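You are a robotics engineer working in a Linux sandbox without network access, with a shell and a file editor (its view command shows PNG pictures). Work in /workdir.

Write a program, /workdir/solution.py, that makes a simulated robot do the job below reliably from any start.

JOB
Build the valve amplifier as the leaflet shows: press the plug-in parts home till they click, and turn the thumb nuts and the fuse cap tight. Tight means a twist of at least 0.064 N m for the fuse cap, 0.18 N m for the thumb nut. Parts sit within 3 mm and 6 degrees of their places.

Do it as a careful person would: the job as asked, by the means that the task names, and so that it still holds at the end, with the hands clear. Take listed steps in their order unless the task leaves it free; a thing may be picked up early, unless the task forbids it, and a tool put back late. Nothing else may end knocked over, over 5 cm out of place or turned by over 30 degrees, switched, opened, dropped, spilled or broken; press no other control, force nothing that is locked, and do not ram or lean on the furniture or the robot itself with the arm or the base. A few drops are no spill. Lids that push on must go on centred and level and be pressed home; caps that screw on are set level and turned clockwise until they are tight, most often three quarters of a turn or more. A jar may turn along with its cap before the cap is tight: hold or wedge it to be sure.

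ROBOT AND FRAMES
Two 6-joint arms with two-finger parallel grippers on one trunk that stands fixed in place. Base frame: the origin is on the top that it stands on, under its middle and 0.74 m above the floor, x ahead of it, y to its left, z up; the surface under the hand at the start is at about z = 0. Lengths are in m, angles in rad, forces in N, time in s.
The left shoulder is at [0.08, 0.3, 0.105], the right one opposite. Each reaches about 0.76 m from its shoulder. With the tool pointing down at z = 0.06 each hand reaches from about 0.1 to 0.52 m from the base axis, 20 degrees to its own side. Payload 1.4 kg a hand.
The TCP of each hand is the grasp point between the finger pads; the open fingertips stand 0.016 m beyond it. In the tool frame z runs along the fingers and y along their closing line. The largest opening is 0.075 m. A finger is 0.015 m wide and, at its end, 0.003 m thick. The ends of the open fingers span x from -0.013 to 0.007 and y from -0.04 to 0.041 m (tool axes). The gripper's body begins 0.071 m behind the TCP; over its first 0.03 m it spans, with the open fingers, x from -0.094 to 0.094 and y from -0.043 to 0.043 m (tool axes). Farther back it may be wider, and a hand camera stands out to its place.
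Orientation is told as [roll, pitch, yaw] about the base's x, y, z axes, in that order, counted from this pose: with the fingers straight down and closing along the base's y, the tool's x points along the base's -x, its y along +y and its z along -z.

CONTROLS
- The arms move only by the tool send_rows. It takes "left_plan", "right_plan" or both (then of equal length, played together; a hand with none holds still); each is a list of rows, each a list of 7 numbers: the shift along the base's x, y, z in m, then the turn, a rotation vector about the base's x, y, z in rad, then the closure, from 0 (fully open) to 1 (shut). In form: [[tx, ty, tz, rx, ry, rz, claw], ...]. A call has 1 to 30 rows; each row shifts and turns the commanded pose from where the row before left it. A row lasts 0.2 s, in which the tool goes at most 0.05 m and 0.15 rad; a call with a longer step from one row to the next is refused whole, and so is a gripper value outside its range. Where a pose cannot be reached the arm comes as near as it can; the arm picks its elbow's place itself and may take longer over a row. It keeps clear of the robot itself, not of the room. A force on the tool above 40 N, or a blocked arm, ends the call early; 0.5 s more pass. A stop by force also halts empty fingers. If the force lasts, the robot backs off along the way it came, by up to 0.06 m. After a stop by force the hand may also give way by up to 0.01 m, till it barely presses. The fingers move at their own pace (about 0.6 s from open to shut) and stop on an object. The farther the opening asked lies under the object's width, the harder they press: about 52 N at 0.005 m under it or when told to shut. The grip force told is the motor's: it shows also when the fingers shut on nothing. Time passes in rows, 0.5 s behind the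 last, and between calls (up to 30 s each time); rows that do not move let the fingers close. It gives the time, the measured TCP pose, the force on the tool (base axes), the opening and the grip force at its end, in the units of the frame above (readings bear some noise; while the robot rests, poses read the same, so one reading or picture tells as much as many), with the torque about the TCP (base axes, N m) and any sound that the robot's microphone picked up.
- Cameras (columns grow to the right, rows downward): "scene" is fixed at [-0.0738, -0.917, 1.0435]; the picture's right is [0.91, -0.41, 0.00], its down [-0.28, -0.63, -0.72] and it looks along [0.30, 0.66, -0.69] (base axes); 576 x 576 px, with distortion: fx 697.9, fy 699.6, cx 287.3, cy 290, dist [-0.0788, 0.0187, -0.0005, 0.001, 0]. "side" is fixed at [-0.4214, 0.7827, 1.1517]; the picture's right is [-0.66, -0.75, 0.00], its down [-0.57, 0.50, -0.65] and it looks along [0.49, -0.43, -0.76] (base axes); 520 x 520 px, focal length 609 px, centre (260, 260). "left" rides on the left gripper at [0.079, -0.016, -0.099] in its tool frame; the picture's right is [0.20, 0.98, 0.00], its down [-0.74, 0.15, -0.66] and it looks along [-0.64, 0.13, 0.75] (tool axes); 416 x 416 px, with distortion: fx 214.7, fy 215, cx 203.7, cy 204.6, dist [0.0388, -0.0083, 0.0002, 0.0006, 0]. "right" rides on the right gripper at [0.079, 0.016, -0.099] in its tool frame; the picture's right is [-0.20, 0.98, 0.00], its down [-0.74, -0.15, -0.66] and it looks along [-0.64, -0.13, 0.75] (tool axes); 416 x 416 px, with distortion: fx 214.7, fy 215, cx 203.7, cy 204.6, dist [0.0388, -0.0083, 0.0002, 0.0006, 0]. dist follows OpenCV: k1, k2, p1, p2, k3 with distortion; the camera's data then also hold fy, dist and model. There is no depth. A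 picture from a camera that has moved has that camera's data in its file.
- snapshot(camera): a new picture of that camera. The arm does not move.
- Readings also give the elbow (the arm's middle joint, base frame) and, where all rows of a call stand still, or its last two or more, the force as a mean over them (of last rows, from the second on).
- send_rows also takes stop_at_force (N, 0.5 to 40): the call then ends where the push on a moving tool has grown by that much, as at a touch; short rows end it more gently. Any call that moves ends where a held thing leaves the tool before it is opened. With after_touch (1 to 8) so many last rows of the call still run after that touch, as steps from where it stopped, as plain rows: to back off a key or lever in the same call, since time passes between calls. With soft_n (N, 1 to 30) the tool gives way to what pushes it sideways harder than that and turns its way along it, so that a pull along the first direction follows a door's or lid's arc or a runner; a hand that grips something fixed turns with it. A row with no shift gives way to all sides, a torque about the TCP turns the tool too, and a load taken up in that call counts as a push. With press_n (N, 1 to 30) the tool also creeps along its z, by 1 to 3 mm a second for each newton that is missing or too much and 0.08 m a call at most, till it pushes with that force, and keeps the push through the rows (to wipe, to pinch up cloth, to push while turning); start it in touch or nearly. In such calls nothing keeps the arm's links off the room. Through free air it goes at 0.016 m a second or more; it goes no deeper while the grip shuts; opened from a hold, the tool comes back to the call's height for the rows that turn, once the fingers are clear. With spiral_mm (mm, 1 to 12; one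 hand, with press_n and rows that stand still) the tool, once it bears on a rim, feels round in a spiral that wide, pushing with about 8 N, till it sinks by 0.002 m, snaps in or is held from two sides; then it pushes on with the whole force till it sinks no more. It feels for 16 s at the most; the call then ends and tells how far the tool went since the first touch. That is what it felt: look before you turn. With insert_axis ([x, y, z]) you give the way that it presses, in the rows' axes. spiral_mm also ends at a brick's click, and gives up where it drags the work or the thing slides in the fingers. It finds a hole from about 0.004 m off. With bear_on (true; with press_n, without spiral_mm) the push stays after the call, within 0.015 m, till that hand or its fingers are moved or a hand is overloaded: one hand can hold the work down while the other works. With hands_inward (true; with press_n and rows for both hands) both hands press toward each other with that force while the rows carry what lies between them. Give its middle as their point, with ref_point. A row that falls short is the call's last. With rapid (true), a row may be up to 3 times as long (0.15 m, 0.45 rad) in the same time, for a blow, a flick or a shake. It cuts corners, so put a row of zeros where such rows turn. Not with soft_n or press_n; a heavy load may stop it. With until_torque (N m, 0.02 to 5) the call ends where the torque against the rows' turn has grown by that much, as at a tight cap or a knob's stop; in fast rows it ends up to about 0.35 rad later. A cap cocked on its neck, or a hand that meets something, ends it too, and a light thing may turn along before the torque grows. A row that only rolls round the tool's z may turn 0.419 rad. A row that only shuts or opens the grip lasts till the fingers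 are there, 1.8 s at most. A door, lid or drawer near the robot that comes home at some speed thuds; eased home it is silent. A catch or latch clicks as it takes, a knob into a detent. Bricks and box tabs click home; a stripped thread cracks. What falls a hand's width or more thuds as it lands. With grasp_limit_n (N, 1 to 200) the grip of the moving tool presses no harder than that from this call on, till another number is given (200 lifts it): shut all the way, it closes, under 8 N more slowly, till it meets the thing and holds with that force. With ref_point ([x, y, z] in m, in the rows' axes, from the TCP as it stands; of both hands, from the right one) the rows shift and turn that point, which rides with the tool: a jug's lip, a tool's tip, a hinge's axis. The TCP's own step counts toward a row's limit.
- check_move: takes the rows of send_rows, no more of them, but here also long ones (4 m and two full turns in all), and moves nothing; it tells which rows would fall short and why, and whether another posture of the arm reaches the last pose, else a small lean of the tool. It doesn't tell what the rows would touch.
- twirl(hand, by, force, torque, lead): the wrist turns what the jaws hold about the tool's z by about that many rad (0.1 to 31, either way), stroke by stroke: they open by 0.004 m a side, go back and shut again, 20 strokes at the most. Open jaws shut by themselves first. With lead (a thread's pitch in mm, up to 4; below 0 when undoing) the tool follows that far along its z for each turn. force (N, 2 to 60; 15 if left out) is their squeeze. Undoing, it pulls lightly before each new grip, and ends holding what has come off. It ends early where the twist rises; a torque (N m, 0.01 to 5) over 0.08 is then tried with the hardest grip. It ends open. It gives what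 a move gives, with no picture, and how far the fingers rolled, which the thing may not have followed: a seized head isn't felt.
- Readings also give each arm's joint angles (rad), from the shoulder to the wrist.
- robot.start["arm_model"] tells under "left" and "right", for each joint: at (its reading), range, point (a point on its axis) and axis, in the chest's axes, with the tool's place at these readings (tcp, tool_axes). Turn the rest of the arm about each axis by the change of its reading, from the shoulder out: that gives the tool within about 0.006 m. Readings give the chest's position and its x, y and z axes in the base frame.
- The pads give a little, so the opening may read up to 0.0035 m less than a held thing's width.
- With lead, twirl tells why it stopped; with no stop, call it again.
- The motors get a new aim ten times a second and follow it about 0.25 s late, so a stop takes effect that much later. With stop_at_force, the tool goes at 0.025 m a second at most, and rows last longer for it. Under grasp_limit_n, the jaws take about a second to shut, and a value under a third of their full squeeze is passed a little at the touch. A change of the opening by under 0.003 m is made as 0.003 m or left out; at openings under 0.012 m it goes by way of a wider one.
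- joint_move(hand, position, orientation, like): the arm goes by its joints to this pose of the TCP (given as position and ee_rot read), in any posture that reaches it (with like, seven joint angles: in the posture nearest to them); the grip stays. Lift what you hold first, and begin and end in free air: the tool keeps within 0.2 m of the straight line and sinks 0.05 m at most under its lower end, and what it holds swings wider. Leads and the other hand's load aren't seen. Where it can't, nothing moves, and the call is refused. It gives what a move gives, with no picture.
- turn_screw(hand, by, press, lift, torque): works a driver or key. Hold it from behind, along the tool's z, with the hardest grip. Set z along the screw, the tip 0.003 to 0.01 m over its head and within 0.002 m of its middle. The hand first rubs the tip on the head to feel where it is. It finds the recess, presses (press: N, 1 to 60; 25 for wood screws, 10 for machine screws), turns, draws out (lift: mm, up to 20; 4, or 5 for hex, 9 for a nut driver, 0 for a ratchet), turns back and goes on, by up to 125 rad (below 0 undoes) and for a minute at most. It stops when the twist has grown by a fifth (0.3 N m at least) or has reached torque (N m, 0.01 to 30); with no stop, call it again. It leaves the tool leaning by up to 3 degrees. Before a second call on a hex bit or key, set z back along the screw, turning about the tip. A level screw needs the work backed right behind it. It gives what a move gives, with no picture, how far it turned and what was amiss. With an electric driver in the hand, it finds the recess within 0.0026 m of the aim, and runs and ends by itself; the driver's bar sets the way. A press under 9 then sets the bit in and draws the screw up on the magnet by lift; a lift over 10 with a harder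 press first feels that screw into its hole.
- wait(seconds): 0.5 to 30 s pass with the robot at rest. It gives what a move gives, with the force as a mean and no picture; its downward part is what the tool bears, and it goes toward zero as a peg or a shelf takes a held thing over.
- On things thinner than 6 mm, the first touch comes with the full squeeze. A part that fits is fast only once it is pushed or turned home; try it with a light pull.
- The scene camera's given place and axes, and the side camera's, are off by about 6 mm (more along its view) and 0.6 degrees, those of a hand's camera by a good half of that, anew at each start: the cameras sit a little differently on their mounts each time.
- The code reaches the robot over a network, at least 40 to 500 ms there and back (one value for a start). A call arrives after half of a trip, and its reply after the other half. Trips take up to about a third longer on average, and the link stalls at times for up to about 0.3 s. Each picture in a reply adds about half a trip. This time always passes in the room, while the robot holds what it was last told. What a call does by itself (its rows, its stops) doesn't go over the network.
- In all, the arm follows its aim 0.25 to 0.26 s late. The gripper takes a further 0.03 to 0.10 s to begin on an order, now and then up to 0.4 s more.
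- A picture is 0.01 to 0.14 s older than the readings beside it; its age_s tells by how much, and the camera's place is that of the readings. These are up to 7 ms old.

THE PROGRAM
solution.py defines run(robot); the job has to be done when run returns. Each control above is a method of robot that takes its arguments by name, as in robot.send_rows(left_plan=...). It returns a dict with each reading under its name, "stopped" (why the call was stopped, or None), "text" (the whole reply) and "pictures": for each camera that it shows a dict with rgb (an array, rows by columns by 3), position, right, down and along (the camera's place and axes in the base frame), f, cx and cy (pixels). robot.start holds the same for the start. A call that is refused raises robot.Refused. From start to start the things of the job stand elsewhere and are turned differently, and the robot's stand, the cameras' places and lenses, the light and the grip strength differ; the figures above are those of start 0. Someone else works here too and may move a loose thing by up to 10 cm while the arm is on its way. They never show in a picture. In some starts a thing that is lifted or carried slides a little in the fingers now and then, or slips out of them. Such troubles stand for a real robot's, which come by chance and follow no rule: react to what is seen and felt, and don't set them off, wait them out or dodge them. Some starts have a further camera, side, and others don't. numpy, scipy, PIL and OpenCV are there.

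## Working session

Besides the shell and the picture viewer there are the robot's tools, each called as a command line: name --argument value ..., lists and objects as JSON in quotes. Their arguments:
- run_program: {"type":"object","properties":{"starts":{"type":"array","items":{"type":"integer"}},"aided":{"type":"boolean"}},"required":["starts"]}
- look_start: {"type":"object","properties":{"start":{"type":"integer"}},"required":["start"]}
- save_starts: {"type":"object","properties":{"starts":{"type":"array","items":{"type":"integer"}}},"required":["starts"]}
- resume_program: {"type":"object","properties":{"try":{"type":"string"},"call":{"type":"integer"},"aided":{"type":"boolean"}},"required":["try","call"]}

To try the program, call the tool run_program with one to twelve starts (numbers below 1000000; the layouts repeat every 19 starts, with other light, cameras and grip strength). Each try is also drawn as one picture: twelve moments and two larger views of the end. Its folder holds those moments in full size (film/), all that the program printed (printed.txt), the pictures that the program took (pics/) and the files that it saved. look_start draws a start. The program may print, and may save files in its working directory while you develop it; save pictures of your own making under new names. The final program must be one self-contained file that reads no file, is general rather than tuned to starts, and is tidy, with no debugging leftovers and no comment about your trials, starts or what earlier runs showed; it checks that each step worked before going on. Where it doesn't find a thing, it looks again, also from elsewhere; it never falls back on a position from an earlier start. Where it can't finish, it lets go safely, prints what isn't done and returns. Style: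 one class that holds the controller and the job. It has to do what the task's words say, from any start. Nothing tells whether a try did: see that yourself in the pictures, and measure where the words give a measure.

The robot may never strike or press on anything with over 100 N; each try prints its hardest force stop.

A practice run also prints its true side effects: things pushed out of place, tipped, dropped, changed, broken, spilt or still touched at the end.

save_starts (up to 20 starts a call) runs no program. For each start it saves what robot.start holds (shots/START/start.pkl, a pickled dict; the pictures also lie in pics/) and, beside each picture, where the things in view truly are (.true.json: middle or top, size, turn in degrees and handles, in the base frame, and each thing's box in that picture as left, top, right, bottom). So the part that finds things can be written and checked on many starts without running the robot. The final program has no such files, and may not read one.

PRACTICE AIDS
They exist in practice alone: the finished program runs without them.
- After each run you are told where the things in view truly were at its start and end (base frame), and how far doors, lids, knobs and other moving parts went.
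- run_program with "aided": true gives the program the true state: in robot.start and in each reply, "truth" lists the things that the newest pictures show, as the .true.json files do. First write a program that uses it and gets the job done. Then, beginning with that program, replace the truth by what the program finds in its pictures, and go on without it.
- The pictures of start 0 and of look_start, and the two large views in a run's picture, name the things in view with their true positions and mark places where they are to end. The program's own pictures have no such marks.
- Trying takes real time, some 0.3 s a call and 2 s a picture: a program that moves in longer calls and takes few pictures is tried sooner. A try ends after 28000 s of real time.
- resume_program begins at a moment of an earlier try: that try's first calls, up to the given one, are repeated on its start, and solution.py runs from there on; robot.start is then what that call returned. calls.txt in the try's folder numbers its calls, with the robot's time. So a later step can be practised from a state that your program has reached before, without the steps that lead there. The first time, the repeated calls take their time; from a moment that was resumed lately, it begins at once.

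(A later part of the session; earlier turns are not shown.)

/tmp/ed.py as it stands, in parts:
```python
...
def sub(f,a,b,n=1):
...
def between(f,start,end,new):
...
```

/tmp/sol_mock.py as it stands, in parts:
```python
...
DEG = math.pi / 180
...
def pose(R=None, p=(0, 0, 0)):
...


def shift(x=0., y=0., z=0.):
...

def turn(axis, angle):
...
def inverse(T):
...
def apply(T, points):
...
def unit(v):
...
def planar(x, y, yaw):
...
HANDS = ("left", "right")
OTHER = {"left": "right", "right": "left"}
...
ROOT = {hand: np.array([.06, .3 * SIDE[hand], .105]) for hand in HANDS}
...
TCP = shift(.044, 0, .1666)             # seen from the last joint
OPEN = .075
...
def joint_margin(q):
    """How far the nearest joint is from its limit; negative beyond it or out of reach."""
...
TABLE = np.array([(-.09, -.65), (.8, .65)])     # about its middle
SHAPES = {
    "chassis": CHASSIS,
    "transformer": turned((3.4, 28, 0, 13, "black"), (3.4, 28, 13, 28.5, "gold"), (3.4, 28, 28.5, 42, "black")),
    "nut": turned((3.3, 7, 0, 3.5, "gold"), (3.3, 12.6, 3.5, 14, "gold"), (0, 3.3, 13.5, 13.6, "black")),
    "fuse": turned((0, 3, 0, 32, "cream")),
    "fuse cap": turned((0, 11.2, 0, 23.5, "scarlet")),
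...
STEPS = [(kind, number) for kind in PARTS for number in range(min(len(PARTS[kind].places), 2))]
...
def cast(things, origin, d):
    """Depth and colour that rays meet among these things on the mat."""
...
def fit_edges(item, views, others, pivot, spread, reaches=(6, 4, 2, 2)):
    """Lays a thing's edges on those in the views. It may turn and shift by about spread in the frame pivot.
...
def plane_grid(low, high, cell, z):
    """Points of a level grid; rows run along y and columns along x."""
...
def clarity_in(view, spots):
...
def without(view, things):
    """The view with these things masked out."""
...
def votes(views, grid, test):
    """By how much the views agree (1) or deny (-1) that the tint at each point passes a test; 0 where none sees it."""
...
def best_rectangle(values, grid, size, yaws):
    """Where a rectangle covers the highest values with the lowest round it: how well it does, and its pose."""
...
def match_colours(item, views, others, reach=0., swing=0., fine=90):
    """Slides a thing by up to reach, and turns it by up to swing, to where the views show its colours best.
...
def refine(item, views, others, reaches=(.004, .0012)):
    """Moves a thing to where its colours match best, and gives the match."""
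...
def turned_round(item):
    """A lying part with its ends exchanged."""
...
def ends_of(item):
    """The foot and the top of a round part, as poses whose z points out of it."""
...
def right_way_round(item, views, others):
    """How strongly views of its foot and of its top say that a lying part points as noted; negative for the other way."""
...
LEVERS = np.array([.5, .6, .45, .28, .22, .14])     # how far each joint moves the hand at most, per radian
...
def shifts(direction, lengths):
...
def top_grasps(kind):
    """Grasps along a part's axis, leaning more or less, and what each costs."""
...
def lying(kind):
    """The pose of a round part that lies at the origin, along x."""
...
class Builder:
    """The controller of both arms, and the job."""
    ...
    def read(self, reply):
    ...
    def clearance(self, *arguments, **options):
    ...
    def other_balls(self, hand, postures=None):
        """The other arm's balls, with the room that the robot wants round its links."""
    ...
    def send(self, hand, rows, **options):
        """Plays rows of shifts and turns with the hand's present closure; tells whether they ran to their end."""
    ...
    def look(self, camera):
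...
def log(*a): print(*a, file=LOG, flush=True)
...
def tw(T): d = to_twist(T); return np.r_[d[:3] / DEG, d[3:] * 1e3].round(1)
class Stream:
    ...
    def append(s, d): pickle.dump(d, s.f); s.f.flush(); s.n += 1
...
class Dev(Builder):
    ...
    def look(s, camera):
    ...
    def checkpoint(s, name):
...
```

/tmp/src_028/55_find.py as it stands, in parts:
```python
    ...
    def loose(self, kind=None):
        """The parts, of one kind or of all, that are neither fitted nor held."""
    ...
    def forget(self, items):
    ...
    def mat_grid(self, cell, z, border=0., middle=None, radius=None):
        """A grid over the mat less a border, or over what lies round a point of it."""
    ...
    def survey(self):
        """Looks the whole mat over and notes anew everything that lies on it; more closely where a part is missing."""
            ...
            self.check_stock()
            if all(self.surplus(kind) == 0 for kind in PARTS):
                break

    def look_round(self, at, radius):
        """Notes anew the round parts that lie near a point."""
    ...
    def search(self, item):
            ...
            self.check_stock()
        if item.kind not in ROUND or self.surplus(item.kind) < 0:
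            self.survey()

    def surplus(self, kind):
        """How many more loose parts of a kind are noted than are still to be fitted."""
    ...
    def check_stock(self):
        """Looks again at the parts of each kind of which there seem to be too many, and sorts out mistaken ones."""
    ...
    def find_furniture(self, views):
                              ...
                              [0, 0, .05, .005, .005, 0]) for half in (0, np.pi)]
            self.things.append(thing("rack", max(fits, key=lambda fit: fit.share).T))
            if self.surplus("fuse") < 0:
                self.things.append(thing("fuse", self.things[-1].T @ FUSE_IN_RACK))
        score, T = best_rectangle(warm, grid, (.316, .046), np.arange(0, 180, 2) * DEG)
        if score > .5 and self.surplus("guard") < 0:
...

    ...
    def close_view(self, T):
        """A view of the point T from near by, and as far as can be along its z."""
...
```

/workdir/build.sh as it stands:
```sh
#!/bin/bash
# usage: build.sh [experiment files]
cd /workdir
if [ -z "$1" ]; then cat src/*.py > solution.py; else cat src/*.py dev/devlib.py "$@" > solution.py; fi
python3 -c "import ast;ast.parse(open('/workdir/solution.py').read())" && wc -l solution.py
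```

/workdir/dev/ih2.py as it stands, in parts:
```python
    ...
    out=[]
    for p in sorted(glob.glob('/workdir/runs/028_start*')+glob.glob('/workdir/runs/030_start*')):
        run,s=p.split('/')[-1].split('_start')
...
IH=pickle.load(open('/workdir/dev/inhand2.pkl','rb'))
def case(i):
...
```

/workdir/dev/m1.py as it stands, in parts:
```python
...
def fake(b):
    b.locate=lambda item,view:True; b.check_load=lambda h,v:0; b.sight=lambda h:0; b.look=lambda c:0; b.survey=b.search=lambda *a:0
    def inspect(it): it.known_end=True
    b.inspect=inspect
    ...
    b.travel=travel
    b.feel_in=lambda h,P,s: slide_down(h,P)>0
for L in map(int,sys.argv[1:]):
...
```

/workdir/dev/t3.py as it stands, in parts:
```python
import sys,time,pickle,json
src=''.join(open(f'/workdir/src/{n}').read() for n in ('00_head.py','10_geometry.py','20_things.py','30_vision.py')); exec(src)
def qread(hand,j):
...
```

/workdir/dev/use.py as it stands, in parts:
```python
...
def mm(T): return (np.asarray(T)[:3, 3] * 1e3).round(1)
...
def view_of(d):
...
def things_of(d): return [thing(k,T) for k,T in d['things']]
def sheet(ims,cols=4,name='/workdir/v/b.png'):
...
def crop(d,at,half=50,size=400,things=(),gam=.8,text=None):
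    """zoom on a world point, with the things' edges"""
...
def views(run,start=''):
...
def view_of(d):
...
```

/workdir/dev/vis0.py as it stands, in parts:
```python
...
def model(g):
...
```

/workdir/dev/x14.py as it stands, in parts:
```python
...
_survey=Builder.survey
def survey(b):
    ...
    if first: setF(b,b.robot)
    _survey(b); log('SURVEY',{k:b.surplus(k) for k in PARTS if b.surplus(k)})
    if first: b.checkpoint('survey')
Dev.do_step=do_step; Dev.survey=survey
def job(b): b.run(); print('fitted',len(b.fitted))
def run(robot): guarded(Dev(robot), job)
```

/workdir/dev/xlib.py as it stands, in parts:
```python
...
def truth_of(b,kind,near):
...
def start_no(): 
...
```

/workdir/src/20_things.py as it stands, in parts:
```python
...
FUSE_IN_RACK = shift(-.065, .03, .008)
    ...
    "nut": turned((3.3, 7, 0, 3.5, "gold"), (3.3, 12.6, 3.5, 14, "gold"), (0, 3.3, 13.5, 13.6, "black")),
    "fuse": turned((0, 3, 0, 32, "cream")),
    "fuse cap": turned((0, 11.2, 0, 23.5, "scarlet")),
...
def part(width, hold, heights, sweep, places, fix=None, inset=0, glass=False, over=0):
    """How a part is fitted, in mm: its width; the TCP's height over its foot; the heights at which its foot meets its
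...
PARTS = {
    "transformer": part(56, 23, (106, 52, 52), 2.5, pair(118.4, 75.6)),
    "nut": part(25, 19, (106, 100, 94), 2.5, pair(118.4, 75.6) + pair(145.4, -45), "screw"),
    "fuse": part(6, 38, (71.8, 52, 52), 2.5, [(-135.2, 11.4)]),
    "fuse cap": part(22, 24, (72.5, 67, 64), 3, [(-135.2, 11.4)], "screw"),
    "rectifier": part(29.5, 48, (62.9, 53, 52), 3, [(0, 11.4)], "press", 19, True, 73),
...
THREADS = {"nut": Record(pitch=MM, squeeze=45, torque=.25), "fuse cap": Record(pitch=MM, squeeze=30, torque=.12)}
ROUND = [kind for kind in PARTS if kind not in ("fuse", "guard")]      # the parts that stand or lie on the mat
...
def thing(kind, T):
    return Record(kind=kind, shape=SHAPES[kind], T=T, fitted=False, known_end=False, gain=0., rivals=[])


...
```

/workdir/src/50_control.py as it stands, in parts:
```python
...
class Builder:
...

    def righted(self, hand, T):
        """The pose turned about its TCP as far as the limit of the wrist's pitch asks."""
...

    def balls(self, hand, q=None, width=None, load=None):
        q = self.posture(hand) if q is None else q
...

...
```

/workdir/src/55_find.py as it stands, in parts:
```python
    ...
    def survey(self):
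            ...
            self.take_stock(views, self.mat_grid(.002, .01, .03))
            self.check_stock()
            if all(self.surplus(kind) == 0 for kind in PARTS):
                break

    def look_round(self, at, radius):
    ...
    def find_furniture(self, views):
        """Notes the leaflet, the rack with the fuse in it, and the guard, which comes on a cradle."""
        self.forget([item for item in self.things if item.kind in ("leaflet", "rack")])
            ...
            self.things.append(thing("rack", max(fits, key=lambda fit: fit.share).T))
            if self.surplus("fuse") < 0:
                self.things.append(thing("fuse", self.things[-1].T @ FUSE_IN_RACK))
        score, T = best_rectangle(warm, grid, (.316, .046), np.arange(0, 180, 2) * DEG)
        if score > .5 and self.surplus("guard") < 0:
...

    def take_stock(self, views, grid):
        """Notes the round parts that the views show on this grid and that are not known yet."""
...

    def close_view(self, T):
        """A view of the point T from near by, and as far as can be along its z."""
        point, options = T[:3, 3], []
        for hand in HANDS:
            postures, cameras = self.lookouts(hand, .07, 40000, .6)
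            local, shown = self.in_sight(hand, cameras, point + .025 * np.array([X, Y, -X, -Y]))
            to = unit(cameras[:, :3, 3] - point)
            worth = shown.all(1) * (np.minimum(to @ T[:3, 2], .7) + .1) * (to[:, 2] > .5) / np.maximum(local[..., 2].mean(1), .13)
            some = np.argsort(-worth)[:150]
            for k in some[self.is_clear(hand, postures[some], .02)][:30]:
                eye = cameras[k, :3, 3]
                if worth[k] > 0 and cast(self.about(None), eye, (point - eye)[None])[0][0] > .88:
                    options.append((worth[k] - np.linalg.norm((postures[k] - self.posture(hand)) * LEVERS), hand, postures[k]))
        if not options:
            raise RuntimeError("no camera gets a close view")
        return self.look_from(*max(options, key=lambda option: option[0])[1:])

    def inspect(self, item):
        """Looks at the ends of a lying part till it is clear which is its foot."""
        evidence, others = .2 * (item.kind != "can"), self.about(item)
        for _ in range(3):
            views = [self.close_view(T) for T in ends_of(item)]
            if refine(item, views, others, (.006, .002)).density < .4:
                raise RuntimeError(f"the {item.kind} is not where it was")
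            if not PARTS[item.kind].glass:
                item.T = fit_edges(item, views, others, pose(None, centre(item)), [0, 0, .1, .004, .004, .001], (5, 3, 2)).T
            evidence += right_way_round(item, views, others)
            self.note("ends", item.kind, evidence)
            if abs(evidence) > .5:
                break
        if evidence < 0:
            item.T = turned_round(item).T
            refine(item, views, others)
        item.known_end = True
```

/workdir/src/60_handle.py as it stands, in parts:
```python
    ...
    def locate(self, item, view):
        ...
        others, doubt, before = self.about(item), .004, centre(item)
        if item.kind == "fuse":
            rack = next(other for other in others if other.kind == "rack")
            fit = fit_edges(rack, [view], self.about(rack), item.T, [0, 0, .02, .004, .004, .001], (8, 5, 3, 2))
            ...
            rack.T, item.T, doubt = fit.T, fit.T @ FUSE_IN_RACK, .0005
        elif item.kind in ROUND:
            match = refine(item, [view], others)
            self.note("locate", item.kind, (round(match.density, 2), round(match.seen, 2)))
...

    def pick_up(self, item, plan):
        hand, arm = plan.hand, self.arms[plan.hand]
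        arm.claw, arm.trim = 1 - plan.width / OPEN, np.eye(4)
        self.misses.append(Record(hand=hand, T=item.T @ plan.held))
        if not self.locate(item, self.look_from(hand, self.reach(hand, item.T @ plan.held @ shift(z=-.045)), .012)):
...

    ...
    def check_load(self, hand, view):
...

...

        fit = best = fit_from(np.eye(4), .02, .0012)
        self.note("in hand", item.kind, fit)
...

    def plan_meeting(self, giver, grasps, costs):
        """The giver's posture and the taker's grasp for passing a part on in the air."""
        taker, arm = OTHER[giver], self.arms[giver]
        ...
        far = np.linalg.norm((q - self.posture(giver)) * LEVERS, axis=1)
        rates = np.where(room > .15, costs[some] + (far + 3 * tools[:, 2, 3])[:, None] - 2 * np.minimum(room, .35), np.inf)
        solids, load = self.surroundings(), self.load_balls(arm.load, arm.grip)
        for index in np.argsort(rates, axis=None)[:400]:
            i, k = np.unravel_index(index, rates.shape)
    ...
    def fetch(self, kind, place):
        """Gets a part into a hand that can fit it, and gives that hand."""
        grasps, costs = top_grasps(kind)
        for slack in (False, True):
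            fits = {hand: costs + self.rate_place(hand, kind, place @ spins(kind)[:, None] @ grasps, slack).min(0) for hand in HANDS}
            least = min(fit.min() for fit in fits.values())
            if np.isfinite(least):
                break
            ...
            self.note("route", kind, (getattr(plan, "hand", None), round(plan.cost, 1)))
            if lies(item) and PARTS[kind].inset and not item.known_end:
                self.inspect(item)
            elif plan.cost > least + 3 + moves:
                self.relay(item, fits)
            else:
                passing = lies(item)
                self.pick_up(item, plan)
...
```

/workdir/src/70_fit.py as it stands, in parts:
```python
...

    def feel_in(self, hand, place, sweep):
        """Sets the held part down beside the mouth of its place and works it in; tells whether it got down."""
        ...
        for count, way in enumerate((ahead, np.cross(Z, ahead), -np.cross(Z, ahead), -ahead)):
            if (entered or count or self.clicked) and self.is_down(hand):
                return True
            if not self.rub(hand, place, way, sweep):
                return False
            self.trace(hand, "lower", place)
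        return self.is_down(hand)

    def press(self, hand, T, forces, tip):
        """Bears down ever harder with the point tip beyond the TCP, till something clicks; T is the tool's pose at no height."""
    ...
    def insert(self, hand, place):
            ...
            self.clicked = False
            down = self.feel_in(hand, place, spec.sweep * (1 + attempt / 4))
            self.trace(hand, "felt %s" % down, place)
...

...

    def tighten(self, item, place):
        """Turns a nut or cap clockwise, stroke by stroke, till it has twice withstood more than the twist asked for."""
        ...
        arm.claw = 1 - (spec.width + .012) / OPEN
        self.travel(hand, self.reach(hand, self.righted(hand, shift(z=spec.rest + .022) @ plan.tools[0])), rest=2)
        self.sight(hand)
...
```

View /workdir/v/b.png

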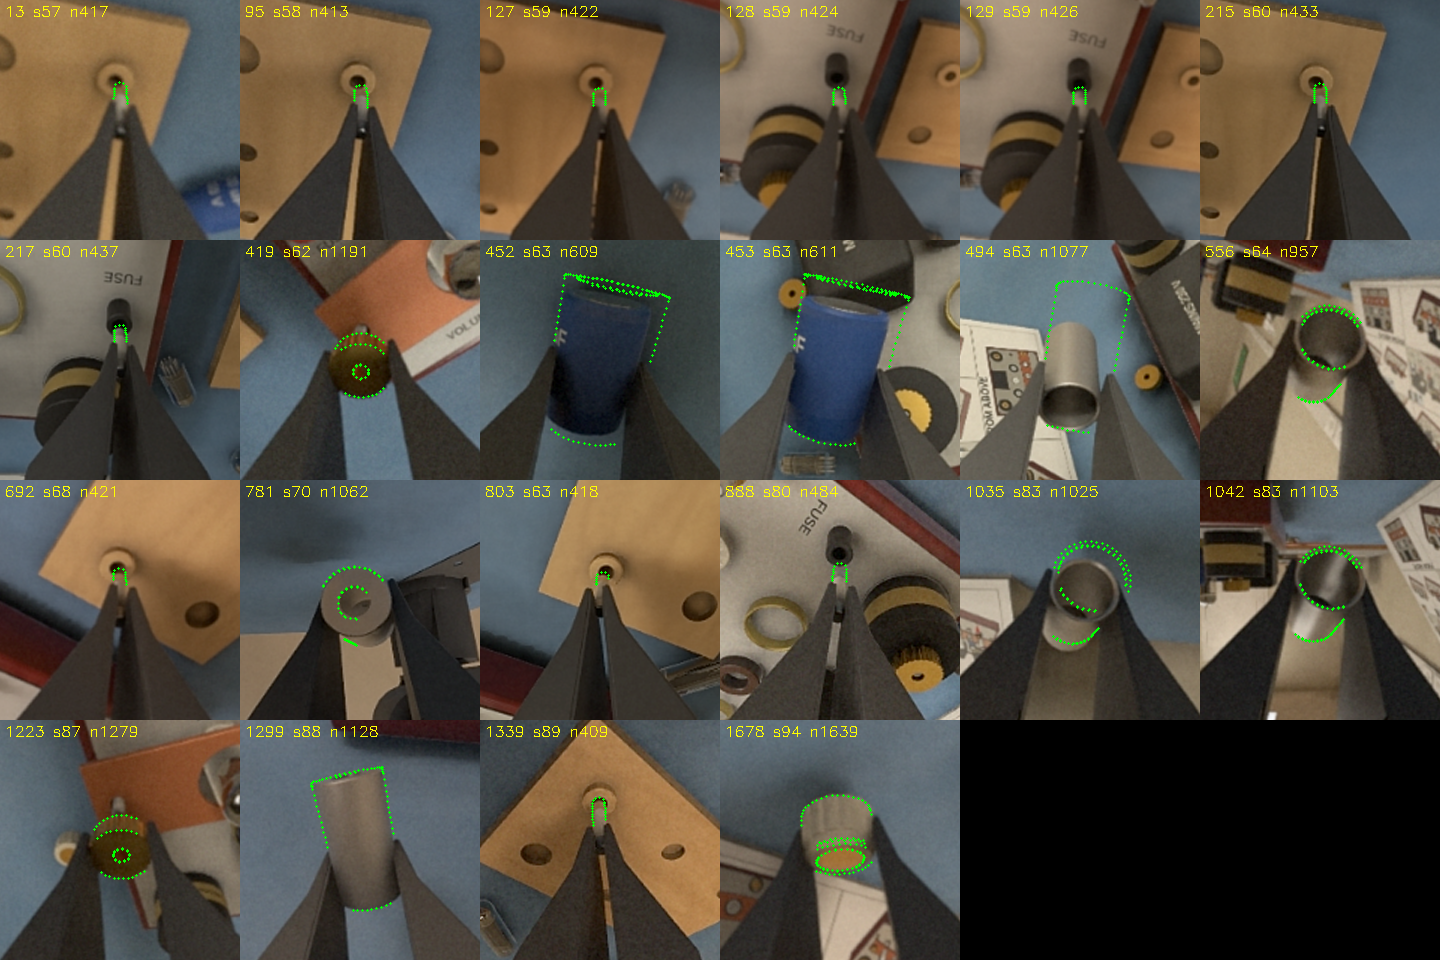

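```bash
cd /workdir; cat > /tmp/c1.py <<'E'
exec(open('/workdir/dev/use.py').read())
V=[d for d in views('030',89) if d['n']>409]
ch=[t for t in things_of(V[0]) if t.kind=='chassis'][0]
F=ch.T@inverse(planar(.32,-.17,-90*DEG)); p=apply(F,[.166,-.697,.003]); print(p)
S=sorted(V,key=lambda d:-clarity_in(view_of(d),p[None])[0])
sheet([crop(d,p,35,240,text='%d %.2f'%(d['n'],clarity_in(view_of(d),p[None])[0])) for d in S[:24:2]],6)
groups=[]; 
for d in V:
    if d['tag']=='survey':
        if not groups or d['n']-groups[-1][-1]['n']>6: groups.append([])
        groups[-1].append(d)
room=[t for t in things_of(V[0]) if t.kind=='room'][0]
low,high=TABLE+room.T[:2,3]+[[.03],[-.03]]; grid=plane_grid(low,high,.002,.003)
for g in groups:
    t=time.time(); th=[t for t in things_of(g[0]) if t.kind not in('room','bases','fuse')]
    odd=votes([without(view_of(d),th) for d in g],grid,unlike_mat)
    s,T=best_rectangle(odd,grid,(.032,.006),np.arange(0,180,10)*DEG)
    o2=np.where(np.linalg.norm(grid-p,axis=-1)<.03,-1,odd).astype(np.float32); s2,T2=best_rectangle(o2,grid,(.032,.006),np.arange(0,180,10)*DEG)
    print(len(g),'%.2f'%s,mm(T),round(math.atan2(T[1,0],T[0,0])/DEG),'next %.2f'%s2,mm(T2),'%.1fs'%(time.time()-t))
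cv2.imwrite('/workdir/v/a.png',(odd*127+128).astype(np.uint8))
E
python3 /tmp/c1.py
```

```text
[ 0.2 -0.7  0. ]
26 0.88 [ 168. -700.    0.] 30 next 0.38 [544. 302.   0.] 2.2s
29 0.89 [ 168. -700.    0.] 30 next 0.36 [  76. -160.    0.] 2.4s
27 0.91 [ 166. -700.    0.] 30 next 0.47 [376. 224.   0.] 2.2s
32 0.84 [ 168. -700.    0.] 30 next 0.35 [232.  66.   0.] 2.6s
35 0.88 [ 166. -700.    0.] 30 next 0.35 [  70. -150.    0.] 2.7s
27 0.89 [ 168. -700.    0.] 30 next 0.36 [524. -90.   0.] 2.1s
28 0.91 [ 168. -700.    0.] 30 next 0.37 [398. 212.   0.] 2.4s
26 0.91 [ 168. -698.    0.] 30 next 0.46 [184. 422.   0.] 2.2s
27 0.82 [ 166. -700.    0.] 30 next 0.38 [184. 226.   0.] 2.4s
```

View /workdir/v/b.png

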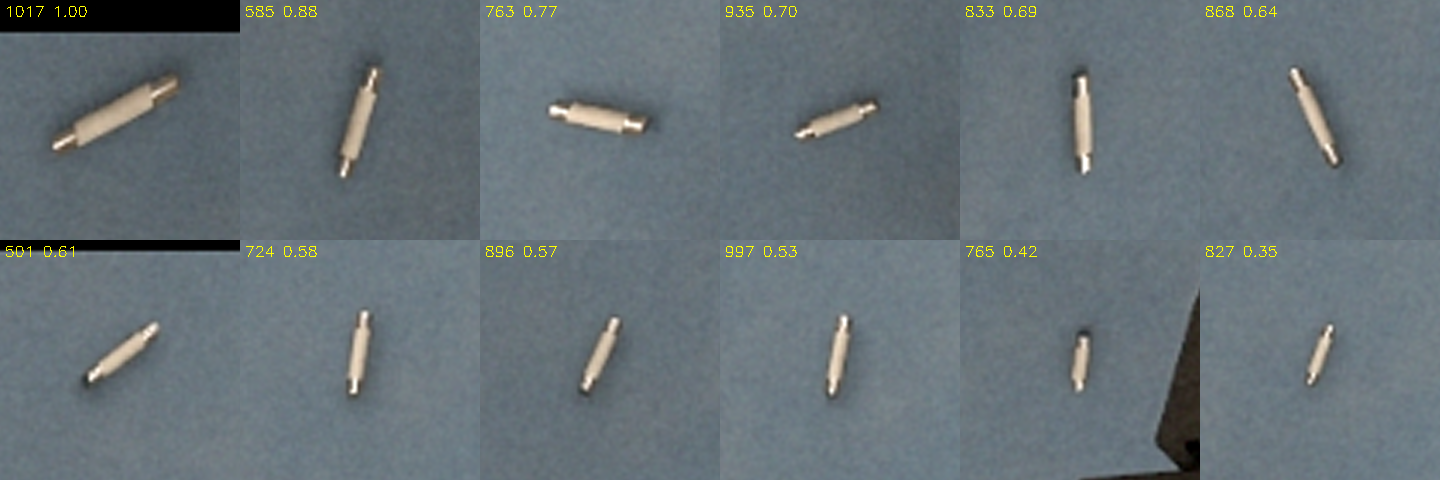

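```bash
cd /workdir; cp -r src /tmp/src_030; python3 - <<'E'
exec(open('/workdir/dev/ed.py').read())
# 1 righted
between('50_control.py','    def righted(','    def balls(','''    def leant(self, hand, T):
        """The pose leant outward about its TCP by as little as the arm's reach and limits ask."""
        axis = np.cross(unit((T[:3, 3] - ROOT[hand]) * [1, 1, 0]), Z)
        poses = np.array([pose(turn(axis, angle * DEG)[:3, :3] @ T[:3, :3], T[:3, 3]) for angle in range(0, 31, 2)])
        return poses[np.minimum(joint_margin(self.reach(hand, poses) - self.arms[hand].model.zero), .04).argmax()]

''')
sub('70_fit.py','self.righted(','self.leant(',2)
# 2 tighten
between('70_fit.py','    def tighten(',None,'''    def twist(self, hand, tools, thread, pace):
        """Turns the hand through these poses; tells whether it met the twist asked for, which may show as slipping fingers."""
        for some in np.array_split(tools, len(tools) // 25 + 1):
            done = self.drive(hand, self.reach(hand, some), pace=pace, touch=True, until_torque=thread.torque)
            if not done or self.arms[hand].torque[2] > thread.torque + .05:
                return True
        return False

    def tighten(self, item, place):
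        """Turns a nut or cap clockwise, stroke by stroke, till it has twice withstood more than the twist asked for."""
        spec, plan = PARTS[item.kind], self.plan_strokes(item, place)
        hand, arm, thread = plan.hand, self.arms[plan.hand], THREADS[item.kind]
        self.note("strokes", hand, (5 * len(plan.tools), tw(plan.lean)))
        self.park(OTHER[hand])
        arm.claw = 1 - (spec.width + .012) / OPEN
        self.travel(hand, self.reach(hand, self.leant(hand, shift(z=spec.rest + .022) @ plan.tools[0])), rest=2)
        self.sight(hand)
        self.close_in(hand, shift(z=spec.rest) @ plan.tools[0])
        turned, stops = 0., 0
        while True:
            tools = shift(z=max(spec.rest - turned / (2 * np.pi) * thread.pitch, spec.seat)) @ plan.tools
            self.set_fingers(hand, 0, grasp_limit_n=thread.squeeze)
            if abs(arm.width - spec.width) > .003:
                raise RuntimeError(f"the {hand} hand misses the {item.kind} that it is to turn")
            met = self.twist(hand, tools[1:11] if stops else tools[1:], thread, .5 if stops else 1)
            steps = int(np.argmax(tools[:, :3, 0] @ self.tool(hand)[:3, 0]))
            self.stroke(hand, item, not met, steps * 5, tools[steps])
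            if abs(arm.width - spec.width) > .003:
                raise RuntimeError(f"the {hand} hand slipped off the {item.kind}")
            turned, stops = turned + steps * 5 * DEG, (stops + 1) * met
            self.drive(hand, [self.reach(hand, tools[steps])], pace=.5)
            self.set_fingers(hand, spec.width + .012)
            if stops == 2 or turned > 2 * np.pi * ((spec.rest - spec.seat) / thread.pitch + 4):
                break
            self.drive(hand, self.reach(hand, tools[steps::-1]), rest=1)
            self.settle(hand, tools[0], tries=1)
        self.glide(hand, self.leant(hand, shift(z=spec.rest + .022) @ plan.tools[steps]))
        if stops < 2:
            raise RuntimeError(f"the {item.kind} does not get tight")
''')
# 3 close view
between('55_find.py','    def close_view(',None,'''    def close_view(self, T):
        """The hand and posture for a view of the point T from near by, and as far as can be along its z; or None."""
        point, options = T[:3, 3], [(0, None)]
        for hand in HANDS:
            postures, cameras = self.lookouts(hand, .07, 40000, .6)
            local, shown = self.in_sight(hand, cameras, point + .025 * np.array([X, Y, -X, -Y]))
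            to = unit(cameras[:, :3, 3] - point)
            worth = shown.all(1) * (np.minimum(to @ T[:3, 2], .7) + .2) * (to[:, 2] > .5) / np.maximum(local[..., 2].mean(1), .13)
            some = np.argsort(-worth)[:min((worth > 0).sum(), 800)]
            for k in some[self.is_clear(hand, postures[some], .02)][:60]:
                eye = cameras[k, :3, 3]
                if cast(self.about(None), eye, (point - eye)[None])[0][0] > .88:
                    options.append((worth[k] + 2 - np.linalg.norm((postures[k] - self.posture(hand)) * LEVERS), (hand, postures[k])))
        return max(options, key=lambda option: option[0])[1]

    def inspect(self, item):
        """Looks at the ends of a lying part till it is clear which is its foot; tells whether they can be seen."""
        evidence, others = .2 * (item.kind != "can"), self.about(item)
        for _ in range(3):
            lookouts = [self.close_view(T) for T in ends_of(item)]
            if not all(lookouts):
                return False
            views = [self.look_from(*lookout) for lookout in lookouts]
            if refine(item, views, others, (.006, .002)).density < .4:
                raise RuntimeError(f"the {item.kind} is not where it was")
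            if not PARTS[item.kind].glass:
                item.T = fit_edges(item, views, others, pose(None, centre(item)), [0, 0, .1, .004, .004, .001], (5, 3, 2)).T
            evidence += right_way_round(item, views, others)
            self.note("ends", item.kind, evidence)
            if abs(evidence) > .5:
                break
        if evidence < 0:
            item.T = turned_round(item).T
            refine(item, views, others)
        item.known_end = True
        return True
''')
sub('60_handle.py','''            if lies(item) and PARTS[kind].inset and not item.known_end:
                self.inspect(item)
            elif plan.cost > least + 3 + moves:
                self.relay(item, fits)
            else:
''','''            unsure = lies(item) and PARTS[kind].inset and not item.known_end
            if unsure and self.inspect(item):
                continue
            if unsure or plan.cost > least + 3 + moves:
                self.relay(item, fits)
            else:
''')
# 4 slide witness
between('60_handle.py','        fit = best = fit_from(','    def plan_meeting(','''        fit, slid = fit_from(np.eye(4), .02, .0012), False
        self.note("in hand", item.kind, fit)
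        if fit.share < .3:
            fits = [fit_from(motion @ turn(Y, angle * DEG), .1, .003) for angle in range(-60, 61, 15)
                    for motion in shifts(unit(-tool[2, :3] * [1, 0, 1]), (0, .008, .016))]
            best = max(fits, key=lambda other: other.share * min(other.count, 60))
            gains = [match_colours(thing(item.kind, either.T), [view], self.about(item)).gain for either in (fit, best)]
            if best.share > fit.share + .25 and gains[1] > 1.15 * gains[0] + 120:
                fit, slid = best, True
        item.T, arm.grip = fit.T, inverse(tool) @ fit.T
        if slid:
            raise RuntimeError(f"the {item.kind} has slid in the {hand} hand")

''')
# 5 glass retries
sub('70_fit.py','def feel_in(self, hand, place, sweep):','def feel_in(self, hand, place, attempt):')
sub('70_fit.py','''            if (entered or count or self.clicked) and self.is_down(hand):
                return True
            if not self.rub(hand, place, way, sweep):''','''            if ((entered and not attempt) or count or self.clicked) and self.is_down(hand):
                return True
            if not self.rub(hand, place, way, spec.sweep * (1 + attempt / 4)):''')
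sub('70_fit.py','self.feel_in(hand, place, spec.sweep * (1 + attempt / 4))','self.feel_in(hand, place, attempt)')
sub('70_fit.py','''        return self.is_down(hand)

    def press(''','''        return self.is_down(hand)

    def press(''')
# 6 lying fuse
sub('20_things.py','"fuse": part(6, 38, (71.8, 52, 52), 2.5, [(-135.2, 11.4)]),','"fuse": part(6, 38, (71.8, 52, 52), 2.5, [(-135.2, 11.4)], inset=7),')
sub('20_things.py','known_end=False','known_end=kind == "fuse"')
sub('20_things.py','"fuse": turned((0, 3, 0, 32, "cream")),','"fuse": turned((0, 3, 0, 32, "white")),')
sub('55_find.py','''            if self.surplus("fuse") < 0:
                self.things.append(thing("fuse", self.things[-1].T @ FUSE_IN_RACK))
''','')
sub('55_find.py','Notes the leaflet, the rack with the fuse in it, and the guard','Notes the leaflet, the rack, and the guard')
sub('55_find.py','''            self.check_stock()
            if all(self.surplus''','''            self.check_stock()
            if self.surplus("fuse") < 0:
                self.find_fuse(views)
            if all(self.surplus''')
sub('55_find.py','    def take_stock(','''    def find_fuse(self, views):
        """Notes the fuse: in the rack, which it comes in, unless it is seen lying on the mat."""
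        grid = self.mat_grid(.002, .003, .03)
        odd = votes([without(view, self.about(None)) for view in views], grid, unlike_mat)
        score, T = best_rectangle(odd, grid, (.032, .006), np.arange(0, 180, 10) * DEG)
        self.note("fuse", "score", round(score, 2))
        places = [T @ lying("fuse")] if score > .7 else [item.T @ FUSE_IN_RACK for item in self.things if item.kind == "rack"]
        self.things += [thing("fuse", T) for T in places]

    def take_stock(''')
sub('60_handle.py','''        if item.kind == "fuse":
            rack =''','''        if item.kind == "fuse" and not lies(item):
            rack =''')
sub('60_handle.py','        elif item.kind in ROUND:\n            match','        elif item.kind != "guard":\n            match')
# 8 trims
sub('60_handle.py','        arm.claw, arm.trim = 1 - plan.width / OPEN, np.eye(4)\n','        arm.claw = 1 - plan.width / OPEN\n')
sub('60_handle.py','''        grasps, costs = top_grasps(kind)
        for slack in (False, True):
            fits''','''        grasps, costs = top_grasps(kind)
        for arm in self.arms.values():
            arm.trim = np.eye(4)
        for slack in (False, True):
            fits''')
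# meeting over the free mat
sub('60_handle.py','''        rates = np.where(room > .15, costs[some] + (far + 3 * tools[:, 2, 3])[:, None] - 2 * np.minimum(room, .35), np.inf)
        solids, load = self.surroundings(), self.load_balls(arm.load, arm.grip)
''','''        aside = gap_to_solids(tools[:, :3, 3] * [1, 1, 0] + .03 * Z, 0, solids_of([self.chassis]), .08)
        rates = costs[some] + (far + 3 * tools[:, 2, 3] - 10 * aside)[:, None] - 2 * np.minimum(room, .35)
        rates[room < .15] = np.inf
        solids, load = self.surroundings(), self.load_balls(arm.load, arm.grip)
''')
sub('60_handle.py',"for passing a part on in the air.","for passing a part on in the air, rather over the mat than the work.")
E
grep -n "cream" src/20_things.py; sed -i 's/b.feel_in=lambda h,P,s: slide_down(h,P)>0/b.feel_in=lambda h,P,s: slide_down(h,P)>0/; s/def inspect(it): it.known_end=True/def inspect(it): it.known_end=True; return True/' dev/m1.py; cat dev/mock.py
```

```text
9:    cream=[(155, 153, 125), (85, 88, 75)], scarlet=[(110, 40, 33), (50, 23, 25)], blue=[(32, 54, 98)] * 2,
71:    "knob": turned((0, 13.7, 0, 17.5, "cream"), (0, 12.5, 17.5, 19, "cream"), (0, 8.8, 19, 19.2, "gold")),
# runs solution.py's job on a kinematic stand-in; usage: mock.py [state.pkl]
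import sys,os,pickle
os.makedirs('/tmp/mock',exist_ok=True); os.chdir('/tmp/mock')
exec(open(os.environ.get('SOL','/workdir/solution.py')).read())
class Mock:
    Refused=KeyError
    def __init__(s,start=16):
        d=pickle.load(open(f'/workdir/shots/{start}/start.pkl','rb')); s.pics=d['pictures']; s.b=None; s.t=0; s.rows=0
        s.q={h:np.array([0,.433,1.274,1.426,0,0.]) for h in HANDS}; s.cmd=dict(s.q); s.w={h:OPEN for h in HANDS}; s.start={**s.out(),'pictures':s.pics}
    def out(s,text=''):
        o=dict(stopped=None,text=text,t=s.t,pictures={},truth=None)
        for h,q in s.q.items():
            k=-SIDE[h]; T=link_frames(pose(None,ROOT[h]),q)[6]
            o.update({h+'_joint angles':[k*q[0],q[1],0,q[2],q[3],np.pi/2-k*q[4],k*q[5]],h+'_position':T[:3,3],h+'_ee_rot':Rotation.from_matrix(T[:3,:3]@DOWN[:3,:3].T).as_euler('xyz'),
                      h+'_width':s.w[h],h+'_contact_force':[0,0,0.],h+'_ft_torque':[0,0,0.],h+'_grip_force':0})
        return o
    def send_rows(s,left_plan=None,right_plan=None,**kw):
        for h,rows in (('left',left_plan),('right',right_plan)):
            if not rows: continue
            assert len(rows)<=30; k=3 if kw.get('rapid') else 1
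            T=link_frames(pose(None,ROOT[h]),s.cmd[h])[6]
            for r in rows:
                assert np.linalg.norm(r[:3])<=.05*k and np.linalg.norm(r[3:6])<=.15*k and 0<=r[6]<=1,r
                T=pose(from_twist([*r[3:6],0,0,0])[:3,:3]@T[:3,:3],T[:3,3]+r[:3]); q=joint_angles(pose(None,ROOT[h]),T)
                if joint_margin(q)<-.1 and os.environ.get('V'): print('MOCK out of range',h,q)
                if np.isnan(q).any(): continue
                s.cmd[h]=q; s.q[h]=np.clip(s.q[h],q-FRICTION,q+FRICTION)
            w=OPEN*(1-rows[-1][6]); s.t+=.2*len(rows)+.8
            if w<.001:
                if s.w[h]>.001 and not s.b.arms[h].load:
                    p=s.b.tool(h)[:3,3]; t=min([t for t in s.b.things if t.kind in PARTS],key=lambda t:gap_to_solids(p[None],0,solids_of([t]),1.)[0]); s.w[h]=PARTS[t.kind].width
                elif s.b.arms[h].load: s.w[h]=PARTS[s.b.arms[h].load.kind].width
            else: s.w[h]=w
        return s.out('heard: snap')
    def snapshot(s,camera):
        o=s.out(); o['pictures']={camera:{**s.pics[camera],'rgb':s.pics[camera]['rgb']*0}}; return o
    def wait(s,seconds): return s.out()
def sync(m,b):
    for h,a in b.arms.items(): m.q[h]=a.motor.copy(); m.cmd[h]=a.aim.copy(); m.w[h]=a.width
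if __name__=='__main__':
    m=Mock(); b=Dev(m); m.b=b; old=b.restore
    def restore(p): old(p); sync(m,b)
    b.restore=restore; guarded(b,job); print('sim time %.0f'%m.t)
```

```bash
cd /workdir; cat > /tmp/c2.py <<'E'
exec(open('/workdir/dev/ih2.py').read())
ids=[i for i,d in enumerate(IH) if d['arms'][d['camera']]['load']=='fuse']
V=[d for d in views('030',89) if d['n']>409]; ch=[t for t in things_of(V[0]) if t.kind=='chassis'][0]
F=ch.T@inverse(planar(.32,-.17,-90*DEG)); T0=F@planar(.166,-.697,31*DEG)@lying('fuse')
S=sorted(V,key=lambda d:-clarity_in(view_of(d),T0[None,:3,3])[0])[:10]
for col in ('cream','white'):
    SHAPES['fuse']=turned((0,3,0,32,col)); R=[]
    for i in ids:
        d,a,v,it,th=case(i); pads=a['tool']@shift(z=.008)
        f=fit_edges(it,[v],th,pads,[.01,.02,.01,.0012,.0007,.0012],(8,5,3,2)); R.append([f.share,f.count,*tw(f.motion)[3:]])
    R=np.array(R); print(col,len(R),'mean',(R.mean(0)*[100,1,10,10,10]),'sd',R.std(0)*[100,1,10,10,10])
    out=[]
    for d in S:
        it=thing('fuse',T0); v=view_of(d); m=refine(it,[v],[]); f=fit_edges(it,[v],[],pose(None,centre(it)),[0,0,.1,.004,.004,.0005],(8,5,3,2)); it.T=f.T
        out.append('%.1f/%.2f(%.0f,%.0f)'%(m.density,f.share,*((centre(it)-apply(F,[.166,-.697,0]))*1e3)[:2]))
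    print(out)
E
python3 /tmp/c2.py
cat > /tmp/c3.py <<'E'
exec(open('/workdir/dev/use.py').read())
for p in sorted(glob.glob('/workdir/runs/028_start*')+glob.glob('/workdir/runs/030_start*')):
    run,s=p.split('/')[-1].split('_start'); V=views(run,int(s)); i=[k for k,d in enumerate(V) if d['tag']=='survey']; g=[V[k] for k in i if k-i[0]==i.index(k)]
    th=[t for t in things_of(V[i[0]+len(g)]) if t.kind not in('room','bases','fuse')]; room=[t for t in things_of(V[-1]) if t.kind=='room'][0]
    low,high=TABLE+room.T[:2,3]+[[.03],[-.03]]; grid=plane_grid(low,high,.002,.003)
    odd=votes([without(view_of(d),th) for d in g],grid,unlike_mat); sc,T=best_rectangle(odd,grid,(.032,.006),np.arange(0,180,10)*DEG); print('%s:%.2f'%(s,sc),end=' ',flush=True)
E
python3 /tmp/c3.py
```

```text
cream 64 mean [56.2 14.9 -4.  -0.4 -2. ] sd [22.2  4.1  4.3  2.4  2.7]
['1.3/0.45(-2,1)', '1.0/0.30(-0,1)', '1.2/0.22(-0,-0)', '1.2/0.40(-2,0)', '1.1/0.41(-2,-1)', '1.0/0.39(-5,-3)', '1.1/0.40(1,0)', '1.1/0.42(-1,0)', '0.9/0.39(-2,-3)', '1.1/0.39(0,-3)']
white 64 mean [50.7 14.6 -4.6 -0.2 -2.6] sd [26.4  3.9  3.9  1.9  2.5]
['1.0/0.61(-3,1)', '0.7/0.50(-1,0)', '0.8/0.63(-1,-0)', '0.9/0.62(-2,-1)', '0.7/0.57(-2,-0)', '0.8/0.71(-5,-4)', '0.8/0.67(-0,0)', '0.7/0.62(-2,-1)', '0.6/0.51(0,-2)', '0.7/0.63(-0,-4)']
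57:0.60 58:0.36 59:0.43 60:0.58 61:0.48 62:0.48 63:0.42 64:0.51 66:0.37 67:0.41 68:0.54 70:0.36 63:0.39 80:0.59 83:0.62 84:0.37 87:0.38 88:0.36 89:0.37 90:0.35 91:0.55 92:0.37 93:0.50 94:0.35 
```

```bash
cd /workdir; python3 - <<'E'
exec(open('/workdir/dev/ed.py').read())
sub('20_things.py','"fuse": turned((0, 3, 0, 32, "white")),','"fuse": turned((0, 3, 0, 32, "cream")),')
sub('55_find.py','''            self.things.append(thing("rack", max(fits, key=lambda fit: fit.share).T))
''','''            self.things.append(thing("rack", max(fits, key=lambda fit: fit.share).T))
            if self.surplus("fuse") < 0:
                self.things.append(thing("fuse", self.things[-1].T @ FUSE_IN_RACK))
''')
sub('55_find.py','Notes the leaflet, the rack, and the guard','Notes the leaflet, the rack with the fuse in it, and the guard')
sub('55_find.py','''            if self.surplus("fuse") < 0:
                self.find_fuse(views)
            if all(self.surplus(kind) == 0 for kind in PARTS):
                break
''','''            if all(self.surplus(kind) == 0 for kind in PARTS):
                break
        return views
''')
between('55_find.py','    def find_fuse(','    def take_stock(','''    def find_fuse(self, views):
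        """Notes the fuse on the mat instead of in its rack, if the views show it there."""
        grid = self.mat_grid(.002, .003, .03)
        odd = votes([without(view, self.about(None)) for view in views], grid, unlike_mat)
        score, T = best_rectangle(odd, grid, (.032, .006), np.arange(0, 180, 10) * DEG)
        self.note("fuse", "score", round(score, 2))
        if score > .68:
            self.forget(self.loose("fuse"))
            self.things.append(thing("fuse", T @ lying("fuse")))

''')
sub('55_find.py','''        if item.kind not in ROUND or self.surplus(item.kind) < 0:
            self.survey()
''','''        if item.kind == "fuse":
            self.find_fuse(self.survey())
        elif item.kind == "guard" or self.surplus(item.kind) < 0:
            self.survey()
''')
sub('dev/x14.py',"    _survey(b); log(","    V=_survey(b); log(")
sub('dev/x14.py',"    if first: b.checkpoint('survey')\n","    if first: b.checkpoint('survey')\n    return V\n")
E
./build.sh dev/xlib.py dev/x14.py; D=1 timeout 570 dev/m1.sh $(seq 0 18) | cut -c1-300
```

```text
2327 solution.py
0 760s cpu 20 RRRR output valve1 fit1.1 route4.6 bring[(0.3)];R guard0 fit2.0 route5.5 bring[(2.5)]; nut2 fit2.6 route3.6 bring[(1.8)] l80@-15;
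1 683s cpu 16 R capacitor0 fit0.6 route4.2 bring[(1.5)];R
2 806s cpu 23 RRR_22RR_28RR
3 844s cpu 26 RRRRRR_22RR
4 889s cpu 29 RRRRRR_28RR_34RRR_28R
5 751s cpu 20 RRRRRRR(nut inf) knob1 fit1.1 route4.1 bring[(0.2)];
6 700s cpu 18 RRR
7 664s cpu 15 RR knob0 fit4.3 route4.3 bring[(3.0)];
8 838s cpu 22 RRR_22 input valve0 fit0.6 route4.1 bring[(1.2)];R_28R(output valve 9.4)(output valve 9.0)RRR
9 875s cpu 24 RRRRRRRRRRR knob1 fit2.7 route2.7 bring[(1.5)];
10 841s cpu 23 RRR_28R_28R_28RRRRR
11 677s cpu 20 RR(input valve inf)(input valve 6.0)
12 853s cpu 21 RRRRRRR_22RR nut3 fit1.6 route bring[] !!no nut is to be seen[fetch];R
13 681s cpu 21 RR
14 674s cpu 19 RRR(knob inf)
15 702s cpu 22 R transformer1 fit2.8 route2.8 bring[(0.8)]; nut1 fit2.7 route2.7 bring[(0.8)] r75@-15;R
16 662s cpu 15 R output valve1 fit1.1 route5.0 bring[(0.6)];
17 706s cpu 19 RRRR
18 748s cpu 22 RRR_22R output valve1 fit0.8 route4.4 bring[(0.5)];R
```

```bash
cd /workdir; cat dev/x14.py > dev/x15.py; cat >> dev/x15.py <<'E'

STEPS[:]=[s for s in STEPS if s in (('transformer',0),('nut',0),('fuse',0),('fuse cap',0),('guard',0),('nut',2),('knob',0),('knob',1))]
_bring=Builder.bring
def bring(b,hand,place,whim):
    a=b.arms[hand]; key=(a.load.kind,round(place[0,3],3),round(place[1,3],3)); done=b.__dict__.setdefault('dropped',set())
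    if key not in done:
        done.add(key); R=np.random.default_rng(start_no()*100+len(done)); k=a.load.kind
        for _ in range(20):
            up=R.uniform(.005,.06); ang=R.uniform(-55,55)*(k!='guard'); T=shift(z=up)@b.tool(hand)@turn(Y,ang*DEG)
            if k in('fuse','guard'): T=shift(*R.uniform(-.07,.07,2))@T
            q=b.reach(hand,T)
            if joint_margin(q-a.model.zero)>.05 and b.clearance(hand,[q],b.surroundings(),None,b.load_balls(a.load,a.grip),b.other_balls(hand))[0]>.01:
                b.travel(hand,q); break
        b.set_fingers(hand,min(a.width+.02,OPEN)); b.send(hand,[np.zeros(6)]*6); b.set_fingers(hand,0); b.look(hand)
        log('DROPPED',k,'up %.0f ang %.0f'%(up*1e3,ang),centre(a.load)*1e3,truth_of(b,k,centre(a.load)))
        raise RuntimeError('test drop')
    return _bring(b,hand,place,whim)
Dev.bring=bring
import builtins
def print(*a,**k):
    if 'file' in k or not str(a[0]).startswith('Trouble'): builtins.print(*a,**k)
E
./build.sh dev/xlib.py dev/x15.py
```

```text
2348 solution.py
```

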